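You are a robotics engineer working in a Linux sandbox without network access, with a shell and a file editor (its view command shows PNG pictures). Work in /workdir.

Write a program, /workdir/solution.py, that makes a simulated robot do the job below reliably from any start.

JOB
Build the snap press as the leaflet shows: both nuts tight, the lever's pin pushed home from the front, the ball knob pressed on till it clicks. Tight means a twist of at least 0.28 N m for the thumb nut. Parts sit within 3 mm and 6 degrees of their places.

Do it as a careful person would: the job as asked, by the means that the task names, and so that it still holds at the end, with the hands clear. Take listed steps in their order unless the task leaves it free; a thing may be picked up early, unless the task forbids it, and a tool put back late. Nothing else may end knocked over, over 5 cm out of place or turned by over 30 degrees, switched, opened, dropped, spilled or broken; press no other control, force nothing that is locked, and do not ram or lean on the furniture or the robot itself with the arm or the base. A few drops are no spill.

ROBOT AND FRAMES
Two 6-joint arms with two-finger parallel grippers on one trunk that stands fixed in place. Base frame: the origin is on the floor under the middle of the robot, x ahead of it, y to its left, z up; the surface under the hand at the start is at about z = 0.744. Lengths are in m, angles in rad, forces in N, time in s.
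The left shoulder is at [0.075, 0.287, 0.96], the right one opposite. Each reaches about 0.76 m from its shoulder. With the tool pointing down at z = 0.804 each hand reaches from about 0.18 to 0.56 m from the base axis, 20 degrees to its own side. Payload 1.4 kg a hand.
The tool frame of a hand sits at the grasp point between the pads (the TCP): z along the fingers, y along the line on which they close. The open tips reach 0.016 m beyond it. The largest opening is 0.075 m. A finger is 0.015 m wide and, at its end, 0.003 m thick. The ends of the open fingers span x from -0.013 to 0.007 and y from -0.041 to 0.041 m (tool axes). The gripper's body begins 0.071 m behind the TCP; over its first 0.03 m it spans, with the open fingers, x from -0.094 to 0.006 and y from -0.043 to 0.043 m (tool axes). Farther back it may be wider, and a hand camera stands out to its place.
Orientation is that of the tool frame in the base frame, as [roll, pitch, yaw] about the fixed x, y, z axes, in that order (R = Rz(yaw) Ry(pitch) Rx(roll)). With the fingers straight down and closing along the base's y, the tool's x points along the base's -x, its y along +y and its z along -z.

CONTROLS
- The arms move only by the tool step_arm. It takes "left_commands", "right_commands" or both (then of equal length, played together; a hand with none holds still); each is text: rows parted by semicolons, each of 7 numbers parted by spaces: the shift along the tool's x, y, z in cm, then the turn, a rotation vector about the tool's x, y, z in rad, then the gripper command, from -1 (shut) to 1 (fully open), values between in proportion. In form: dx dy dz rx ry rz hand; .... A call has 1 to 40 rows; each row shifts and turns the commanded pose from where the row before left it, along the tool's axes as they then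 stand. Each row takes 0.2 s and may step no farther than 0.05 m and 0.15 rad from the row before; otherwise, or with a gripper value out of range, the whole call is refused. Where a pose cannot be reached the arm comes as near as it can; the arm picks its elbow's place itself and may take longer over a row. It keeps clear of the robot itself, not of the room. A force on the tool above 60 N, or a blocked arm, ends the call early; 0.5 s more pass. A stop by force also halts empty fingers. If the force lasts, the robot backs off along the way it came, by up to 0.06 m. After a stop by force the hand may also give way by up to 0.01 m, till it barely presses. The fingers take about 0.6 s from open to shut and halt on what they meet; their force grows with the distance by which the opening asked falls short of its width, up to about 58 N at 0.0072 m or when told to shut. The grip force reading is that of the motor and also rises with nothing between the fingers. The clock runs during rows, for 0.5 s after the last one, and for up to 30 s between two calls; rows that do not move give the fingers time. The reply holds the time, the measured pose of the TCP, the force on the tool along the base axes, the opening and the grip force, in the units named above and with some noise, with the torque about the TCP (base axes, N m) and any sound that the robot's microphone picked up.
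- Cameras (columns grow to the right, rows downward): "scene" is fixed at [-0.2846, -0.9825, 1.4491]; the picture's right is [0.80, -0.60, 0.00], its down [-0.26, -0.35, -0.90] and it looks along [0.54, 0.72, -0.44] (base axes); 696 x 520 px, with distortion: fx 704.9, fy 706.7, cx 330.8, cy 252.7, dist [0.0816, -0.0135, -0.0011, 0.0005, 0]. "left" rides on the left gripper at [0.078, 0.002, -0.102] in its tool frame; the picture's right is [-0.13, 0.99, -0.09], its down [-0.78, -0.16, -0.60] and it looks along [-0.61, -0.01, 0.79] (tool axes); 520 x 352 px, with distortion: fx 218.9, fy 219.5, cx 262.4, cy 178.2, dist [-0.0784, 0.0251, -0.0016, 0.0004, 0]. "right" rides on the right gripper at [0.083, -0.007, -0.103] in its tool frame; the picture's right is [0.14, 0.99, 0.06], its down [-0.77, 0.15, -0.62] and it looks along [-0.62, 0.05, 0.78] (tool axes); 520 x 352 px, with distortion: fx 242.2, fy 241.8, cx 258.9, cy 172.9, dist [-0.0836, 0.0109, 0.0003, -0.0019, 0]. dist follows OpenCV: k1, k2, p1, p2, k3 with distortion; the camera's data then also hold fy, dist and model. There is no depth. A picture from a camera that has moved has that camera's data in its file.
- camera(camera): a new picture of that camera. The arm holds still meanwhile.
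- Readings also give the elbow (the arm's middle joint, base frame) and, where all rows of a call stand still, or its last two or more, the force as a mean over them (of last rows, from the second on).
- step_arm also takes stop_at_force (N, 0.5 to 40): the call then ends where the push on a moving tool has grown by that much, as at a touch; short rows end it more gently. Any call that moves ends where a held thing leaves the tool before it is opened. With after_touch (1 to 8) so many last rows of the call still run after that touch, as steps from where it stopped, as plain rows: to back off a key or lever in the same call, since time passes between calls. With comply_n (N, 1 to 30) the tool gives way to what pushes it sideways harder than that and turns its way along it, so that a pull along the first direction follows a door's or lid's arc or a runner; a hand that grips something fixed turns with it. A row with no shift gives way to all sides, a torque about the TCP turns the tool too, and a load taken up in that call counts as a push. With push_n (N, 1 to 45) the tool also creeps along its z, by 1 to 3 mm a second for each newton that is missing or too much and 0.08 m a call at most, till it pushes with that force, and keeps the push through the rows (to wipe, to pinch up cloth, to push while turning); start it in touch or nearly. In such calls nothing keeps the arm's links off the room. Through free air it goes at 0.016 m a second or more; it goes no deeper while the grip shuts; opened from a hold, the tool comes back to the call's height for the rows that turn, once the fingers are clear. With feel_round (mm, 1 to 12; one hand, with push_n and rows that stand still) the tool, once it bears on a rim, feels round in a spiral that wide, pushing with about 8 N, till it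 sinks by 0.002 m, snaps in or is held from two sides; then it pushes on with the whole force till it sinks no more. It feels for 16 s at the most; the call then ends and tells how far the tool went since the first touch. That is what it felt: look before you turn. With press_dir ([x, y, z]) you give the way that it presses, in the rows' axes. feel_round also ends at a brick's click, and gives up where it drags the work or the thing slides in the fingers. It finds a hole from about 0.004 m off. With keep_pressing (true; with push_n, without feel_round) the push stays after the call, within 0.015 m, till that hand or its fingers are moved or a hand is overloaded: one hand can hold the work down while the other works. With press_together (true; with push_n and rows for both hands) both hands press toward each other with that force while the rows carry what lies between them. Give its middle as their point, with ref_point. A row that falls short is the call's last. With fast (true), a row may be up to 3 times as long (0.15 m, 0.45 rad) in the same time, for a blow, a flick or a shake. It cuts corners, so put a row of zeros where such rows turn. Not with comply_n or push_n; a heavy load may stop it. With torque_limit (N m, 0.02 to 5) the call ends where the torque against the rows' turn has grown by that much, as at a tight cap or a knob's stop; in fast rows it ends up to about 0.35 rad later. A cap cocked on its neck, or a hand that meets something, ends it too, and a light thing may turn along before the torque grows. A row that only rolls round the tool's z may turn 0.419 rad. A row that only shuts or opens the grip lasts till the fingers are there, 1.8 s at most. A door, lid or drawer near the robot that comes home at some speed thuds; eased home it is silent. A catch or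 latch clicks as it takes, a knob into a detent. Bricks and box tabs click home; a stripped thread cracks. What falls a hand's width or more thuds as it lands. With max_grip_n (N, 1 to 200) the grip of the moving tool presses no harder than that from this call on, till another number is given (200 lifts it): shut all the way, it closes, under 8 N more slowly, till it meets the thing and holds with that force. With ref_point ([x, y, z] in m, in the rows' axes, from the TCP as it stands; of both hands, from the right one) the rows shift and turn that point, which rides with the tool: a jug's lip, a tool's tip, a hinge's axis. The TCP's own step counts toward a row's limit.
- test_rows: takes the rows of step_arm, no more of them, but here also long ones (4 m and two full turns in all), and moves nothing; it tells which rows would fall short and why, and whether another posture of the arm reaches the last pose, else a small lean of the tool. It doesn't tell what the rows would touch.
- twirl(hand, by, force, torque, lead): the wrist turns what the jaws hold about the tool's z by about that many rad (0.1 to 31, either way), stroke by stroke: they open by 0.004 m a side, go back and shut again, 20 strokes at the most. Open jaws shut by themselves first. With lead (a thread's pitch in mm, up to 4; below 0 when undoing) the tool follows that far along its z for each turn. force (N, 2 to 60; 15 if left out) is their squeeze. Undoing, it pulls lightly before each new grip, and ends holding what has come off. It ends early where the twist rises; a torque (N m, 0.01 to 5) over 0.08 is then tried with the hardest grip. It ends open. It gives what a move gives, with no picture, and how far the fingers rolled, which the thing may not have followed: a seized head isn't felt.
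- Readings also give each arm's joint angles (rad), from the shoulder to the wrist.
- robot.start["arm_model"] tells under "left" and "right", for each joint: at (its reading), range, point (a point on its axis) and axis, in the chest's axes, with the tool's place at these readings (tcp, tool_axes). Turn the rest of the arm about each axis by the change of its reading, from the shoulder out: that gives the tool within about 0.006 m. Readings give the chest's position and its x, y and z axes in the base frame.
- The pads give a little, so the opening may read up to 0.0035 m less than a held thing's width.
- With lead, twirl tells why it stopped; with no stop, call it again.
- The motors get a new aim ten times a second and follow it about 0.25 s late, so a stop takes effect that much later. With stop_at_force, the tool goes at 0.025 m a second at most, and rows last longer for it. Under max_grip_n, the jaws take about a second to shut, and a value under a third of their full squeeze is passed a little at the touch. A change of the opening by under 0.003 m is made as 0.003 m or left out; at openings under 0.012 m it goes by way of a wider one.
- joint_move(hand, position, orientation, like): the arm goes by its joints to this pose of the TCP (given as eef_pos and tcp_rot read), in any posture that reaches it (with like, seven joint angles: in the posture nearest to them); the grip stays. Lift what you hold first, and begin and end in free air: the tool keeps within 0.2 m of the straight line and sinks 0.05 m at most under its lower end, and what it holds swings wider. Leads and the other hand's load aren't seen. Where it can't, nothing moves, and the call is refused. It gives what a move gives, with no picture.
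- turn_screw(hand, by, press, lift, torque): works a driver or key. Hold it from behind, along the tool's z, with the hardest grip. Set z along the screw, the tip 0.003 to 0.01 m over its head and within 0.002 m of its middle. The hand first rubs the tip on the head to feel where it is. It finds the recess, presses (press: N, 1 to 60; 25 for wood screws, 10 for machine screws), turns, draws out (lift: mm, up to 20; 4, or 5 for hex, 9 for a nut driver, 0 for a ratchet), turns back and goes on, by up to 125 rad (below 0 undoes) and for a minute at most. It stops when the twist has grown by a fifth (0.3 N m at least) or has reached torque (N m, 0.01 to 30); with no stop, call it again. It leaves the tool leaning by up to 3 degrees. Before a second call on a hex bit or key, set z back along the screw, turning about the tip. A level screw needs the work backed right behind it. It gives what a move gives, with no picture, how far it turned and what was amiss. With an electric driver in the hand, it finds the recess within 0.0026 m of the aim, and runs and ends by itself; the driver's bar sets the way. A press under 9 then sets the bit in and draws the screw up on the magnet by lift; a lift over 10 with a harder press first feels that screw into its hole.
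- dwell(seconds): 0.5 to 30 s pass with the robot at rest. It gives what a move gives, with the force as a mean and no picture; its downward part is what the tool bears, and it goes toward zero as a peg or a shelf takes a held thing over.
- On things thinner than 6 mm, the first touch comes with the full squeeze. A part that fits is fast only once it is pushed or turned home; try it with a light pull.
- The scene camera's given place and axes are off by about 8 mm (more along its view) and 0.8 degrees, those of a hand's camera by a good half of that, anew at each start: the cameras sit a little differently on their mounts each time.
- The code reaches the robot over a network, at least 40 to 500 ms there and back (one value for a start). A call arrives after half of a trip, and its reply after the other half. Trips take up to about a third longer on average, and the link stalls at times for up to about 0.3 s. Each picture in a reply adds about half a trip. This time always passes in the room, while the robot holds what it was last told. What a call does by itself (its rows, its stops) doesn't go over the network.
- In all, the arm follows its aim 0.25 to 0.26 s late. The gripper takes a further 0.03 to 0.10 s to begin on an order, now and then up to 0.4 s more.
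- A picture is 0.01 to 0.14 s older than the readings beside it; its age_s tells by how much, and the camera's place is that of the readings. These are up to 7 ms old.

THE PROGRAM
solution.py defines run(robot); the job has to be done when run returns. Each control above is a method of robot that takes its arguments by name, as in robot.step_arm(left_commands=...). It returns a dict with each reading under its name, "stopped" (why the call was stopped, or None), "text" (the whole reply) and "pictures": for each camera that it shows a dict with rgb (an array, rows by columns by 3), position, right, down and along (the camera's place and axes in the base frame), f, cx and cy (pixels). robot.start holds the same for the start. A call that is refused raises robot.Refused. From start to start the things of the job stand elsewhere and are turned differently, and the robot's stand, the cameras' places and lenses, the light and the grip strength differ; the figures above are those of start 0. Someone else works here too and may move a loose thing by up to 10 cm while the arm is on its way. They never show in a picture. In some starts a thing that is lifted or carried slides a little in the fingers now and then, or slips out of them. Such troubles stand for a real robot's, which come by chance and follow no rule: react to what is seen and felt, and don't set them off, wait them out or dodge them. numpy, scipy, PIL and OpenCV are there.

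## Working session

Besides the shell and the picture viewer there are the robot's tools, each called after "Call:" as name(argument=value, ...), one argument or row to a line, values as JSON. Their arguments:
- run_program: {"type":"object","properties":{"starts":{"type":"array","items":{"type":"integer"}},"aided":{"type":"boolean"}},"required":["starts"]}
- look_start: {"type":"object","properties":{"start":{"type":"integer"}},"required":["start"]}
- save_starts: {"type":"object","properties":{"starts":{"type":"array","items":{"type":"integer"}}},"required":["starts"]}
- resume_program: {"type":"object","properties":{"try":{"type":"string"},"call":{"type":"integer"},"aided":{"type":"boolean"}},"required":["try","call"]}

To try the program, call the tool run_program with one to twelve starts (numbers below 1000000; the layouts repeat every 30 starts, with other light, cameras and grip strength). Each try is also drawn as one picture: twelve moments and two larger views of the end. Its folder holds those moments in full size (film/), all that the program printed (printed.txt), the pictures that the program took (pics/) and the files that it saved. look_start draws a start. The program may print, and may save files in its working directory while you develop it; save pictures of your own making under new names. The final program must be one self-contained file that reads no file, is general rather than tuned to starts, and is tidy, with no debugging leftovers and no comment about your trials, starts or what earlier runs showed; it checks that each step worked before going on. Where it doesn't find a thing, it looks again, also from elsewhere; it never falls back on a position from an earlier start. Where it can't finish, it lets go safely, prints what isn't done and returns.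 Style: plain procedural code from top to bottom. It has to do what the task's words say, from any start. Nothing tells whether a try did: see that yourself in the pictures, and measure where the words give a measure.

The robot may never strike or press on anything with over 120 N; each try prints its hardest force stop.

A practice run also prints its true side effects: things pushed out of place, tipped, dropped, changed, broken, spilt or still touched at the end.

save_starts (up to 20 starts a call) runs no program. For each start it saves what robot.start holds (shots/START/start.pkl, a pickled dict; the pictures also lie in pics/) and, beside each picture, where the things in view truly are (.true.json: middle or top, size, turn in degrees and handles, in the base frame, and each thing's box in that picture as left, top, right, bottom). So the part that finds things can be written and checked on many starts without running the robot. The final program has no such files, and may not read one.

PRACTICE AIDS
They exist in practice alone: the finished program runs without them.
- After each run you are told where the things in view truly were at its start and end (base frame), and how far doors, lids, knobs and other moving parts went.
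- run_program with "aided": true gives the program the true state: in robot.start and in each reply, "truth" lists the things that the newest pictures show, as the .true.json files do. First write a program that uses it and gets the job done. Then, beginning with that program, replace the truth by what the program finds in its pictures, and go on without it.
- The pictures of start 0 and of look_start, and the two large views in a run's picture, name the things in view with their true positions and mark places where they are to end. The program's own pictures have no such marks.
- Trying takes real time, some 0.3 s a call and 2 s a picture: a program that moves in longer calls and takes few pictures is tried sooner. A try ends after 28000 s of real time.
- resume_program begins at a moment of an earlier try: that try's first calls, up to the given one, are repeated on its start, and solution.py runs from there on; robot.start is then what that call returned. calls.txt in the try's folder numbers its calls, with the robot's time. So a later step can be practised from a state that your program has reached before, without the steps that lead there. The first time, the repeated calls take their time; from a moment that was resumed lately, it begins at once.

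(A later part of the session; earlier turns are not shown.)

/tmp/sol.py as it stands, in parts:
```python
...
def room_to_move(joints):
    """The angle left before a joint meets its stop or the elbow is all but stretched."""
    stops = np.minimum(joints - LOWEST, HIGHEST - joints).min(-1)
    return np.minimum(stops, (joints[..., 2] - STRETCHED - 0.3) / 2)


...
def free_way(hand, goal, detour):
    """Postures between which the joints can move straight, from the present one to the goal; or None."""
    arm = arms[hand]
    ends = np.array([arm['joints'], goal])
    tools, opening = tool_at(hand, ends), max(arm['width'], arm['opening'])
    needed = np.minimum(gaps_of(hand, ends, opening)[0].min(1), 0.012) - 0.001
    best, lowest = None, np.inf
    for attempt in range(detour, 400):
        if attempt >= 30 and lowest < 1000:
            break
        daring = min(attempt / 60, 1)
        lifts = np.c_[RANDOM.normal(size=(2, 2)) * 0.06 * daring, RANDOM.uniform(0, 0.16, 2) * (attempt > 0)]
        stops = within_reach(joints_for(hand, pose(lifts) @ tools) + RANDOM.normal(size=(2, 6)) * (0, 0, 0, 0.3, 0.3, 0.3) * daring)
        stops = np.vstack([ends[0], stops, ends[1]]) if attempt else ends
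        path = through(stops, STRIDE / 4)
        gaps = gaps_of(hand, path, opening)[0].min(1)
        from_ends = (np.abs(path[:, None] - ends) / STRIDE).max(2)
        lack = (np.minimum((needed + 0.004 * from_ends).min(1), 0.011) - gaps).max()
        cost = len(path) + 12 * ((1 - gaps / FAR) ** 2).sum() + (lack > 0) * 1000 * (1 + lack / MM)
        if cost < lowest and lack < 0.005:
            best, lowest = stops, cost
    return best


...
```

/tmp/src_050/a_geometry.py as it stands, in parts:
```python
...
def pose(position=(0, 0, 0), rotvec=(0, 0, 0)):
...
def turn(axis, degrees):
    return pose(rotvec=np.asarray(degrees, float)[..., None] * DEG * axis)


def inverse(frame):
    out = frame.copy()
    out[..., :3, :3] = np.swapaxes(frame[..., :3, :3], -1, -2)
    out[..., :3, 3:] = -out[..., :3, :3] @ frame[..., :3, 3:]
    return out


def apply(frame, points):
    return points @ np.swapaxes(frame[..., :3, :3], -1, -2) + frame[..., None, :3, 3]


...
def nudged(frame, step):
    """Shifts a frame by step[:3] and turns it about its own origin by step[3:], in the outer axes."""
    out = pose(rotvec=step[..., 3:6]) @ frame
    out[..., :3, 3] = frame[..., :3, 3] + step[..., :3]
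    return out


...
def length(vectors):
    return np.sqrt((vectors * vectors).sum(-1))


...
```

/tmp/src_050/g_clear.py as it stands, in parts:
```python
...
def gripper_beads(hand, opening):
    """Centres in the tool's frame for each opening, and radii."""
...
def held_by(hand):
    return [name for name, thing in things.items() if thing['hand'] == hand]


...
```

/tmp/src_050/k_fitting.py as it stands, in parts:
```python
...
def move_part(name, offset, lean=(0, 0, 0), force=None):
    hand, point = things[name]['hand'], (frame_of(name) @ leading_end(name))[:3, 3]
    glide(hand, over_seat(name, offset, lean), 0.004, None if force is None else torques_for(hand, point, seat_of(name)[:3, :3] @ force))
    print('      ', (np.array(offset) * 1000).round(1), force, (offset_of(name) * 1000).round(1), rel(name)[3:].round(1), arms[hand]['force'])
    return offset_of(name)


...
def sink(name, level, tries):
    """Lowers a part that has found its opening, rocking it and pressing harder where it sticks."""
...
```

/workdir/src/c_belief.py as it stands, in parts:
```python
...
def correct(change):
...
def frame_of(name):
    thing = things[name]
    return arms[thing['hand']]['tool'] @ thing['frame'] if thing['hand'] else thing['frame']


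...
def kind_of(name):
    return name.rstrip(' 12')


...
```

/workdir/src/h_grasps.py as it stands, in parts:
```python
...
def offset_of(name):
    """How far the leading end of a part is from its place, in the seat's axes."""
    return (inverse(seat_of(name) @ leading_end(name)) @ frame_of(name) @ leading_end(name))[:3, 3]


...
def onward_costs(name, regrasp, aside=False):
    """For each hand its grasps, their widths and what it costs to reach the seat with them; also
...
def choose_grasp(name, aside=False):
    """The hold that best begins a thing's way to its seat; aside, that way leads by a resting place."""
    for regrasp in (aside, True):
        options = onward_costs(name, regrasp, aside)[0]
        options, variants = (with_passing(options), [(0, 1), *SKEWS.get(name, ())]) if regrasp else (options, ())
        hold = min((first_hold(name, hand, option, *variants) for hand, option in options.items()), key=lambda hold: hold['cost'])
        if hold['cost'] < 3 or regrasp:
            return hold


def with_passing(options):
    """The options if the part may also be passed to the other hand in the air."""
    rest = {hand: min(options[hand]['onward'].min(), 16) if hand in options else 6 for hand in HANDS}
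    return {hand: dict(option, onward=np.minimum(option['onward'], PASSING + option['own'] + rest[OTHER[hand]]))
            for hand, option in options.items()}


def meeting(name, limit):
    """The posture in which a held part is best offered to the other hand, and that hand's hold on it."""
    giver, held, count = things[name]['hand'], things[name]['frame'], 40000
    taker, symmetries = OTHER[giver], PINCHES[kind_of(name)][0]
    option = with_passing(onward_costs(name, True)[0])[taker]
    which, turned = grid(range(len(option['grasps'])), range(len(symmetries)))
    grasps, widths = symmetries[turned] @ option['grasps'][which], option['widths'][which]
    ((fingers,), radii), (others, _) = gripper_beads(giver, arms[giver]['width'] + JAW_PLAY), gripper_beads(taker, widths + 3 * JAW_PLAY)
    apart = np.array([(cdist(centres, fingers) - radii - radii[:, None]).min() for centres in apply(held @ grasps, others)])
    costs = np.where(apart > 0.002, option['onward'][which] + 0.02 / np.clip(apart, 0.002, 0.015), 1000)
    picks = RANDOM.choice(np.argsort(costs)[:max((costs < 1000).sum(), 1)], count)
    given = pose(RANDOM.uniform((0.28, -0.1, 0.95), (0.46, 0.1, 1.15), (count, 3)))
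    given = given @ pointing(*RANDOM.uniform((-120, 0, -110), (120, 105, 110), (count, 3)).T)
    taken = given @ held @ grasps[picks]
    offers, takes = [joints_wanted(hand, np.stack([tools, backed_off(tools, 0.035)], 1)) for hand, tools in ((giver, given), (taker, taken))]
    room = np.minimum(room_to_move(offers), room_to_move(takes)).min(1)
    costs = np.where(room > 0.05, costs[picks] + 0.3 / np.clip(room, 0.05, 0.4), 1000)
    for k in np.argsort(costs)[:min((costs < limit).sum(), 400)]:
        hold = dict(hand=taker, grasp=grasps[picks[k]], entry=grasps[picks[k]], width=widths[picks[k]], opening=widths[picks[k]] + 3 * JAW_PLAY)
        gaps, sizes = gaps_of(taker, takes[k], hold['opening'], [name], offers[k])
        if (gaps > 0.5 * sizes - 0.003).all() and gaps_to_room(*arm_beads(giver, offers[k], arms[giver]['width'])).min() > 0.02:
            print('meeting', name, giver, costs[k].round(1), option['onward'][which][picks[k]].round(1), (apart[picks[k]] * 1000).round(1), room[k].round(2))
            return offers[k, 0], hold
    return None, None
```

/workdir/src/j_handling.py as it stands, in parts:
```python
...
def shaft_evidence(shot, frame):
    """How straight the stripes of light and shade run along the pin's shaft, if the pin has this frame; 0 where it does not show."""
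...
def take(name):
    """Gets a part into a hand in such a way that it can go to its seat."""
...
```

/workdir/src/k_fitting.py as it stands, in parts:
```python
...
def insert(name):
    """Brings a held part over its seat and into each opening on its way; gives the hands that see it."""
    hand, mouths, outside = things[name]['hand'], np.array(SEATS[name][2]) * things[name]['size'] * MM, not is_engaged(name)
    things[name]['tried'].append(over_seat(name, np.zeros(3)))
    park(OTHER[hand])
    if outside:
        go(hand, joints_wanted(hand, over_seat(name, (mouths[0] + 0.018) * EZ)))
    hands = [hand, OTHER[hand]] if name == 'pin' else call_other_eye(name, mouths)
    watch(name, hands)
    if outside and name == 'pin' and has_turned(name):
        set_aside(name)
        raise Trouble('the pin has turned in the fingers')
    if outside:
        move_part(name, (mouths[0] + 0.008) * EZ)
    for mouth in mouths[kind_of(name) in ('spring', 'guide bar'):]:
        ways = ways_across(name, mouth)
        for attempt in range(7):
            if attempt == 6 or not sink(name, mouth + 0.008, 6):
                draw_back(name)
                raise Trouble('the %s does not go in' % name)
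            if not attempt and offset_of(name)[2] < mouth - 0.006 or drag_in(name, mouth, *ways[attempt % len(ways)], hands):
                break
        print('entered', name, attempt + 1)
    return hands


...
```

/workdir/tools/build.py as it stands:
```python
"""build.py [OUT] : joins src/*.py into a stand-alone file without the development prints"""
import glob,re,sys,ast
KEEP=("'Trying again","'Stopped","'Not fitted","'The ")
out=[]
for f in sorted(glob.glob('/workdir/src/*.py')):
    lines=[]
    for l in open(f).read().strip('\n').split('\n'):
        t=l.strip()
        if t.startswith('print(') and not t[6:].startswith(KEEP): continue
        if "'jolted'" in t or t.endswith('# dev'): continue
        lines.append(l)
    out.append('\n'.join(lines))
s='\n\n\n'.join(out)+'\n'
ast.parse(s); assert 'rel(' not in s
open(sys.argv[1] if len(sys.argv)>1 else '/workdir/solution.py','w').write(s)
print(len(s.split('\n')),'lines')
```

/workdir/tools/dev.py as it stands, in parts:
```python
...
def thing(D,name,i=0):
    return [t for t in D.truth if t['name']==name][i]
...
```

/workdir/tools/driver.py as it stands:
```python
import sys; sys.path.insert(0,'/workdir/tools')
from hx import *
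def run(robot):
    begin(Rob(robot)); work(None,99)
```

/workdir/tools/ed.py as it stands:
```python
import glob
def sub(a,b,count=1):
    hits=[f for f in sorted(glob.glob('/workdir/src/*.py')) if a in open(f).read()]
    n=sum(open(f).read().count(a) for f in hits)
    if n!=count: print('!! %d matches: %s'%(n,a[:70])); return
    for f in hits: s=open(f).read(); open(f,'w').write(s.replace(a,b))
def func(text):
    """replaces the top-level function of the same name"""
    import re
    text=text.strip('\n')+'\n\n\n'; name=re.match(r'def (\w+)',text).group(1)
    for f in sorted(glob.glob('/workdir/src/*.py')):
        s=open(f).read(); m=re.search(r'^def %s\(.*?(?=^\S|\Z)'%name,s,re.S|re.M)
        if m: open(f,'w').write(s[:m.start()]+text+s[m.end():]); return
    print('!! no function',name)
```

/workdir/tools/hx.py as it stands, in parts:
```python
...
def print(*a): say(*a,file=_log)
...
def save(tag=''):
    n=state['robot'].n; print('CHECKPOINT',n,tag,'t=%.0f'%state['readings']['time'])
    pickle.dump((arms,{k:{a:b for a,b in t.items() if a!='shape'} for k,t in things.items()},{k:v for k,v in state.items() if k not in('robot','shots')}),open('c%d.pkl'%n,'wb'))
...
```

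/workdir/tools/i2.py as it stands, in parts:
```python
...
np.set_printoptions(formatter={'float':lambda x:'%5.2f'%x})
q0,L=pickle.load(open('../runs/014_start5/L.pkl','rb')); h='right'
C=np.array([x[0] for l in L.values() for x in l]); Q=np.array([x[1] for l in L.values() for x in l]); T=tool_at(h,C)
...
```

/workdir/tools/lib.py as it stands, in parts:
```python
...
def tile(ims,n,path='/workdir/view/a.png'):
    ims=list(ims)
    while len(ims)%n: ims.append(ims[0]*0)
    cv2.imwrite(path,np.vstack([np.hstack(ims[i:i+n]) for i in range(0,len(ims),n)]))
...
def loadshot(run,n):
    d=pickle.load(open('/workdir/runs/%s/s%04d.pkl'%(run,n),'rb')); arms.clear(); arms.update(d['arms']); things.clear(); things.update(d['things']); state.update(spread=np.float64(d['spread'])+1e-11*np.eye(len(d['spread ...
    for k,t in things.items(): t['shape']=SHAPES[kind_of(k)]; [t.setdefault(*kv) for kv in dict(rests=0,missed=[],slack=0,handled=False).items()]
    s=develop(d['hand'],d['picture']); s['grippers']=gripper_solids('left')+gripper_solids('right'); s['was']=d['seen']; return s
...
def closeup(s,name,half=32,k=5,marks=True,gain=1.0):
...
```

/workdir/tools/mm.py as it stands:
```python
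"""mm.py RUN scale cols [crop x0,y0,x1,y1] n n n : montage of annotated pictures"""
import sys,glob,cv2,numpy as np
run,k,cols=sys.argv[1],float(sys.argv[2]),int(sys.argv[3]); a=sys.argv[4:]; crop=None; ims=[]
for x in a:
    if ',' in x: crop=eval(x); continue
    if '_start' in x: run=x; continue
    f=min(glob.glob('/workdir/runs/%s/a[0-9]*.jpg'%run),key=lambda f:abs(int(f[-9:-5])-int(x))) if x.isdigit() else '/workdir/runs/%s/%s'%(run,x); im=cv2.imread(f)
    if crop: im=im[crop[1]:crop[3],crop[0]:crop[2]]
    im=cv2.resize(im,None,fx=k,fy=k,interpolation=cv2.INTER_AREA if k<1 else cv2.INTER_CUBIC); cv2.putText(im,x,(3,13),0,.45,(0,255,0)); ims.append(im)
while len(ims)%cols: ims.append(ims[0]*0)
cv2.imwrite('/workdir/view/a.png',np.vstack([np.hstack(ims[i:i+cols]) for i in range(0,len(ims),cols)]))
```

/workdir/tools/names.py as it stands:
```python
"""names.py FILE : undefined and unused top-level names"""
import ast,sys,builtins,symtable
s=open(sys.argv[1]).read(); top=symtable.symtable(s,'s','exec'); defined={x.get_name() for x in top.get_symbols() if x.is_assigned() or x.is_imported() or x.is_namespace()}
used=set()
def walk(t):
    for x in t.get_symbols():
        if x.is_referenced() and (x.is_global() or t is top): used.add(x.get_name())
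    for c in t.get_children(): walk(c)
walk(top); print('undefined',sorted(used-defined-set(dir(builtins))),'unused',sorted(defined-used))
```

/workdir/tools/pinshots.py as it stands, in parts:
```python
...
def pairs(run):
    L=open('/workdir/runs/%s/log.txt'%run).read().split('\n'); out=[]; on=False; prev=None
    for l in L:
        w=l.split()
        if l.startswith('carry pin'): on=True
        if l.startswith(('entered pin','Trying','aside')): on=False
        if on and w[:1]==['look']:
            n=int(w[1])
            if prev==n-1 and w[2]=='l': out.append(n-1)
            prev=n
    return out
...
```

```bash
cd /workdir; awk '/look/{l=$2;next}{print l,$0}' runs/050_start84/log.txt | sed 's/  */ /g' > /tmp/l.txt; grep -A14 'pick guide' /tmp/l.txt | cut -c1-110; grep -A9 '426 carry guide' /tmp/l.txt | cut -c1-110;  grep -A8 '447 aside guide' /tmp/l.txt | cut -c1-110; python tools/mm.py 050_start84 0.42 3 355 356 415 430 431 447
```

```text
327 pick guide bar left 0.5 skew 0
336 grip guide bar left w 29.3 29.2 s 0.978 [-1.2 0.7 -0.1]
340 carry guide bar 0.1
344 [ 0. 0. 66.7] None [ 3. -2. 68.6] [-0.2 -0.6 -0.1] [-2.1 1.3 -1.2]
344 [ 1. -1. 53.6] [0. 0. 0.] [ 3.4 -2.3 61.4] [-0.3 -0.8 -0.1] [ 0.9 -1.6 3.6]
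344 [ 1. -1. 46.4] [0. 0. 0.] [ 4.5 -2.3 61.2] [-0.5 -1.4 -0. ] [ 0.2 -0.3 4. ]
344 [ 1. -1. 46.2] [-0.295 0.27 -1.5 ] [ 4.9 -1.9 61.5] [-0.7 -0.7 -0.5] [-2.2 -0.2 4.7]
344 [ 1. -1. 46.5] [ 0.07 -0.797 -3. ] [11.2 -0.2 61.3] [ 0.1 -4.6 1.8] [1.7 0.3 7.5]
344 [ 1. -1. 46.3] [ 0.73 0.952 -4.5 ] [ 9.9 -8.2 63.1] [-1.1 0.4 -2.8] [-1.4 1.7 5. ]
344 [ 1. -1. 48.1] [-1.182 -0.209 -6. ] [21.8 1.5 38.4] [-3.4 -4.6 1.4] [ 6.7 -1.6 1.4]
344 [21.8 1.5 42.2] [0. 0. 0.] [21.9 1.3 44.3] [-0.2 -5.1 0.2] [-2.2 1. -1.7]
344 [-3. 0. 40.2] None [20.2 0.2 43. ] [-1.1 -9.7 0. ] [ 5.5 -0.6 -2.4]
355 [-3. 0. 38.2] None [20.4 1.3 42. ] [ 0.4 -10.4 0.2] [ 5.4 -1. -2.7]
355 [-3. 0. 38.2] None [20. 0.6 41.6] [ 0.2 -10.2 0.2] [ 3.8 0.7 -2.8]
355 [-3. 0. 38.2] None [20.2 0.1 41.9] [ 0. -10.3 0.2] [ 4.7 1.3 -1.6]
426 carry guide bar 1.7
447 [ 0. 0. 66.7] None [-9.8 -3.2 63.9] [-0.3 2.3 0.2] [ 0.6 0.2 -0.5]
447 [-1. -1. 48.9] [0. 0. 0.] [-9.4 -1.8 60.8] [-0.2 1.4 0.3] [-1.7 -0.1 7.4]
447 [-1. -1. 45.8] [0. 0. 0.] [-9.4 -2.1 60.7] [-0.3 1.4 0.3] [-1.1 0.5 7.4]
447 [-1. -1. 45.7] [-0.295 0.27 -1.5 ] [-10.1 -2.3 60.9] [-0.4 1.8 -0.2] [-2.2 -0.5 5.5]
447 [-1. -1. 45.9] [ 0.07 -0.797 -3. ] [-6.9 -4.3 61.1] [-0.4 -1.9 1.9] [-0.6 1.5 8.9]
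447 [-1. -1. 46.1] [ 0.73 0.952 -4.5 ] [-3.7 -8.3 63.6] [-0.9 2. -2.7] [-2.3 -0.3 8.5]
447 [-1. -1. 48.6] [-1.182 -0.209 -6. ] [ 2. -5.6 61.2] [-2.8 -3. 1.8] [ 1.2 -0.3 10.6]
447 [-1. -1. 46.2] [ 1.013 -0.644 -7.5 ] [ 7. -15. 63.1] [-2.1 -3.2 -2.7] [ 0.6 3.2 11.9]
447 [ 7. -15. 80.] [0. 0. 1.] [ -1.2 -22.5 79.9] [-0.4 1.1 -0.6] [-0.9 0.4 -2.1]
447 aside guide bar 1000
461 [ 0. 0. 66.7] None [-9.3 -2.6 62.9] [-0.2 2.1 -0.2] [ 3.2 -1. -1.8]
461 [-1. -1. 47.9] [0. 0. 0.] [-8.4 -1.7 60.3] [-0.3 1.1 0.1] [-0.4 -0.5 7.5]
461 [-1. -1. 45.3] [0. 0. 0.] [-8.1 -1.7 60.2] [-0.3 1. 0.2] [-1.3 -0.3 6.4]
461 [-1. -1. 45.2] [-0.295 0.27 -1.5 ] [-9.1 -2.5 60.4] [-0.4 1.5 -0.2] [-2.2 -0.4 6.1]
461 [-1. -1. 45.4] [ 0.07 -0.797 -3. ] [-5.4 -2.9 59.8] [ 0.2 -2.2 2.4] [-0.4 0.4 6.6]
461 [-1. -1. 44.8] [ 0.73 0.952 -4.5 ] [-0.1 0.7 39.1] [ 2.2 2.4 -2.3] [-0.9 0.7 0.7]
461 [-0.1 0.7 42.2] [0. 0. 0.] [-1.5 -1.1 38.5] [-0.3 -4.6 -0. ] [ 2.4 -0.7 -1.7]
461 [-3. 0. 40.2] None [-1.6 -1.3 39. ] [-0.4 -5.1 0.2] [ 2.6 0.2 -1.5]
```

View /workdir/view/a.png

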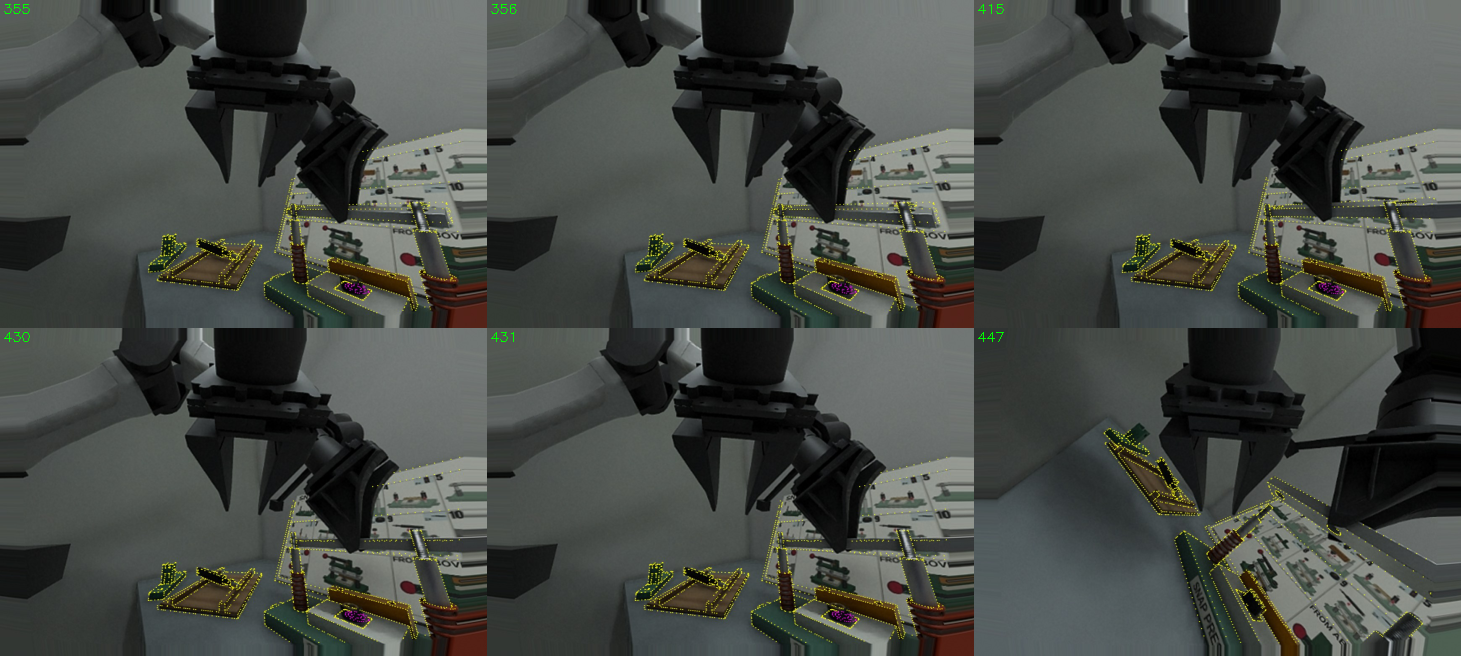

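```bash
cd /workdir/tools; python - <<'E'
from ed import *
sub("""    if outside:
        move_part(name, (mouths[0] + 0.008) * EZ)
""","""    for _ in range(8 * outside):
        if length(move_part(name, (mouths[0] + 0.008) * EZ)[:2]) < 0.002:
            break
""")
sub("""            if attempt == 6 or not sink(name, mouth + 0.008, 6):
""","""            if attempt == 6 or not sink(name, mouth + 0.008, 6) or mouth < mouths[0] and length(offset_of(name)[:2]) > 0.013:
""")
sub('def with_passing(options):','''def fingers_apart(hand, grasps, openings, other_grasp, other_opening):
    """How far a gripper keeps, in each of these grasps, from the other gripper on the same thing."""
    (centres, radii), ((others,), _) = gripper_beads(hand, openings), gripper_beads(OTHER[hand], other_opening)
    gaps = (cdist(apply(grasps, centres).reshape(-1, 3), apply(other_grasp, others)) - radii).min(1)
    return (gaps.reshape(len(grasps), -1) - radii).min(1)


def with_passing(name, options):''')
func('''def with_passing(name, options):
    """The options if the part may also be passed to the other hand in the air, which needs room for a good grasp."""
    passed = {}
    for hand, option in options.items():
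        taker = options.get(OTHER[hand])
        rest, good = np.full(len(option['own']), 14 if taker else 6), np.flatnonzero(taker['onward'] < 14) if taker else []
        for k in RANDOM.choice(good, 50) if len(good) else ():
            grasp = RANDOM.choice(PINCHES[kind_of(name)][0]) @ taker['grasps'][k]
            apart = fingers_apart(hand, option['grasps'], option['widths'] + JAW_PLAY, grasp, taker['widths'][k] + 3 * JAW_PLAY)
            rest = np.minimum(rest, taker['onward'][k] + 0.03 / np.clip(apart, 0.001, 0.015) - 2)
        passed[hand] = dict(option, onward=np.minimum(option['onward'], PASSING + option['own'] + rest))
    return passed
''')
sub("(with_passing(options), [","(with_passing(name, options), [")
sub("with_passing(onward_costs(name, True)[0])[taker]","with_passing(name, onward_costs(name, True)[0])[taker]")
sub("""    ((fingers,), radii), (others, _) = gripper_beads(giver, arms[giver]['width'] + JAW_PLAY), gripper_beads(taker, widths + 3 * JAW_PLAY)
    apart = np.array([(cdist(centres, fingers) - radii - radii[:, None]).min() for centres in apply(held @ grasps, others)])
""","""    apart = fingers_apart(taker, grasps, widths + 3 * JAW_PLAY, inverse(held), arms[giver]['width'] + JAW_PLAY)
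""")
E
cat > chain.py <<'E'
"""plays take() with ideal moves from a saved state and prints the chain of regrasps"""
import lib,glob,re
from lib import *
def put(h,q): arms[h]['joints']=q; correct(np.zeros(len(state['spread'])))
out=[]
def hold(name,h):
    e=nudged(pose(),RANDOM.normal(size=6)*(0.001,0,0.001,0,0.02,0))
    things[name].update(hand=h['hand'],frame=e@inverse(h['grasp'])); arms[h['hand']]['width']=h['width']-0.0005
def pick_up(name,h): out.append('pick %s %.1f'%(h['hand'][0],h['cost'])); hold(name,h)
def put_down(name,f): out.append('down'); things[name].update(hand=None,frame=f); things[name]['rests']+=1
def hand_over(name,limit):
    o,h=lib.meeting(name,min(limit,1000))
    if h: out.append('pass'); hold(name,h)
    return bool(h)
lib.pick_up,lib.put_down,lib.hand_over=pick_up,put_down,hand_over
lib.hold_for=lambda name,aside=False: lib.choose_grasp(name)
lib.print=lambda *a: out.append('c%s'%a[2]) if a[0]=='carry' else None
def chain(run,name):
    last=None
    for l in open('/workdir/runs/%s/log.txt'%run):
        if '   look' in l: last=int(l.split()[1])
        if l.startswith('grip '+name) and armed: break
        if l.startswith('CHECKPOINT'): armed=(name if name!='lever' else 'pin') in l
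    loadshot(run,last); out.clear(); t=time.time()
    for h in HANDS:
        if not held_by(h): put(h,PARKED[h])
    try: lib.take(name)
    except Trouble as e: out.append(str(e))
    print(run[:3],run[9:],name,' '.join(out),'(%.0fs)'%(time.time()-t),flush=True)
E
grep -c "meeting lever" ../runs/04[0-9]*/log.txt ../runs/050*/log.txt | grep -v ':0' | sed 's/..\/runs\///; s/\/log.txt//' | tr '\n' ' '; python - <<'E'
from chain import *
for run in ('050_start87','050_start87','041_start57','043_start74','045_start103','041_start64','043_start63'): chain(run,'lever')
for run in ('050_start92','050_start92','045_start100','043_start70','040_start40'): chain(run,'fence')
chain('050_start86','ram'); chain('045_start82','pin'); chain('050_start89','pin')
E
```

```text
045_start78:1 050_start87:18 050 87 lever pick l 26.1 cinf pass cinf pass c0.5 (33s)
050 87 lever pick l 26.1 cinf pass cinf pass c1.3 (30s)
041 57 lever pick l 0.7 c0.3 (1s)
043 74 lever pick l 0.6 c0.2 (1s)
045 103 lever pick l 9.6 cinf down pick l 4.0 c1.4 (20s)
041 64 lever pick l 1.6 c0.5 (0s)
043 63 lever pick l 0.8 c0.3 (0s)
050 92 fence pick r 6.2 cinf down pick l 4.1 cinf down pick l 4.1 c1.8 (25s)
050 92 fence pick r 6.2 cinf down pick l 4.1 c1.0 (16s)
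045 100 fence pick r 3.8 c0.8 (6s)
043 70 fence pick r 3.2 cinf down pick r 3.1 c1.1 (16s)
040 40 fence pick r 3.0 cinf down pick r 2.9 c7.6 down pick r 2.9 c1.0 (5s)
050 86 ram pick r 0.5 c0.3 (0s)
045 82 pin pick r 1.3 c0.6 (0s)
050 89 pin pick r 4.5 cinf down pick r 1.2 c0.5 (4s)
```

```bash
cd /workdir/tools; grep -n "def closeup" -A8 lib.py | cut -c1-220;  grep -n "def tile" -A4 lib.py | cut -c1-200
```

```text
65:def closeup(s,name,half=32,k=5,marks=True,gain=1.0):
66-    s['camera']=camera_frame(s['hand']); t=things[name]
67-    c=apply(inverse(s['camera'])@frame_of(name),t['shape']['middle'][None]*MM)[0]; c=(c[:2]/c[2]*s['f']+CANVAS/2)
68-    c=s.setdefault('focus',np.clip(c.round().astype(int),half,CANVAS-half))
69-    im=cv2.resize(np.uint8(np.clip(255*(np.maximum(s['rgb'][c[1]-half:c[1]+half,c[0]-half:c[0]+half,::-1],0)/255*gain)**.7,0,255)),None,fx=k,fy=k,interpolation=cv2.INTER_CUBIC)
70-    e=visible_edges(s,t['shape']['edges'],frame_of(name),t['size'],all_bodies())
71-    if marks and len(e):
72-        for a in outline(e,inverse(s['camera'])@frame_of(name),t['size'],s['f'])[1]: cv2.circle(im,tuple(np.round(((a-c+half+.5)*k-.5)*8).astype(int).tolist()),7,(0,255,255),-1,cv2.LINE_AA,3)
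73-    return np.ascontiguousarray(im[::-1,::-1])
5:def tile(ims,n,path='/workdir/view/a.png'):
6-    ims=list(ims)
7-    while len(ims)%n: ims.append(ims[0]*0)
8-    cv2.imwrite(path,np.vstack([np.hstack(ims[i:i+n]) for i in range(0,len(ims),n)]))
9-def survey_shots(i): return pickle.load(open('/workdir/survey/%d.pkl'%i,'rb'))
```

```bash
cd /workdir/tools; python - <<'E'
from lib import *
ims=[]
for run,n in (('86',861),('86',905),('84',971),('91',888),('89',811),('88',786)):
    ev=0
    for m in (n-4,n-2,n):
        s=loadshot('050_start'+run,m); ims.append(closeup(s,'pin',36,3,gain=2)); cv2.putText(ims[-1],'%s:%d'%(run,m),(2,12),0,.4,(0,255,0))
        held=things['pin']['frame']; angles=np.r_[0, np.arange(11, 136), -np.arange(11, 136)]; mid=pose(held[:3]@(0,0,.007,1)); holds=mid@turn(EY,angles)@inverse(mid)@held
        ev=ev+np.array([shaft_evidence(s,f) for f in arms['right']['tool']@holds])
    ev+=0.65*(angles==0)-np.abs(angles)/200
    print(run,n,ev[0].round(2),ev[1:].max().round(2),angles[1+ev[1:].argmax()],'eye',(apply(inverse(frame_of('pin')),s['camera'][None,:3,3])[0]*1000).round())
tile(ims,6)
E
```

```text
86 861 0.95 0.57 -117 eye [ 41. 213. -63.]
86 905 0.95 0.19 -11 eye [ 53. 212. -70.]
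84 971 0.65 0.15 14 eye [ 37. 231. -68.]
91 888 0.9 0.35 -102 eye [ 19. 197. -66.]
89 811 0.65 -0.06 11 eye [ 99. 183. -65.]
88 786 0.9 0.35 13 eye [ 34. 241. -58.]
```

View /workdir/view/a.png

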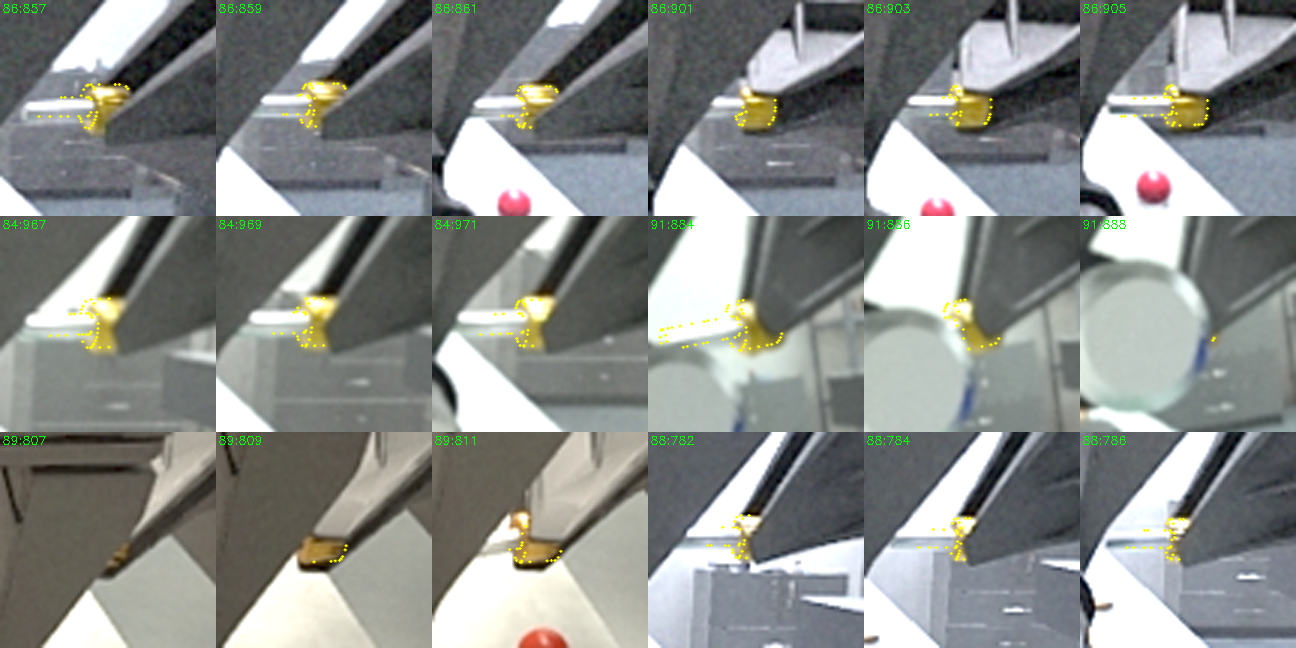

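```bash
cd /workdir/tools; python - <<'E'
from ed import *
sub("""    best, lowest = None, np.inf
    for attempt in range(detour, 400):""","""    if needed[1] < -0.015 or room_to_move(goal) < -0.15:
        return None
    best, lowest = None, np.inf
    for attempt in range(detour, 400):""")
E
cd ..; python tools/build.py /tmp/sol.py; python tools/names.py /tmp/sol.py; cp tools/driver.py solution.py; rm -rf /tmp/src_051; cp -r src /tmp/src_051
```

```text
2333 lines
undefined [] unused ['run', 'set_in']
```

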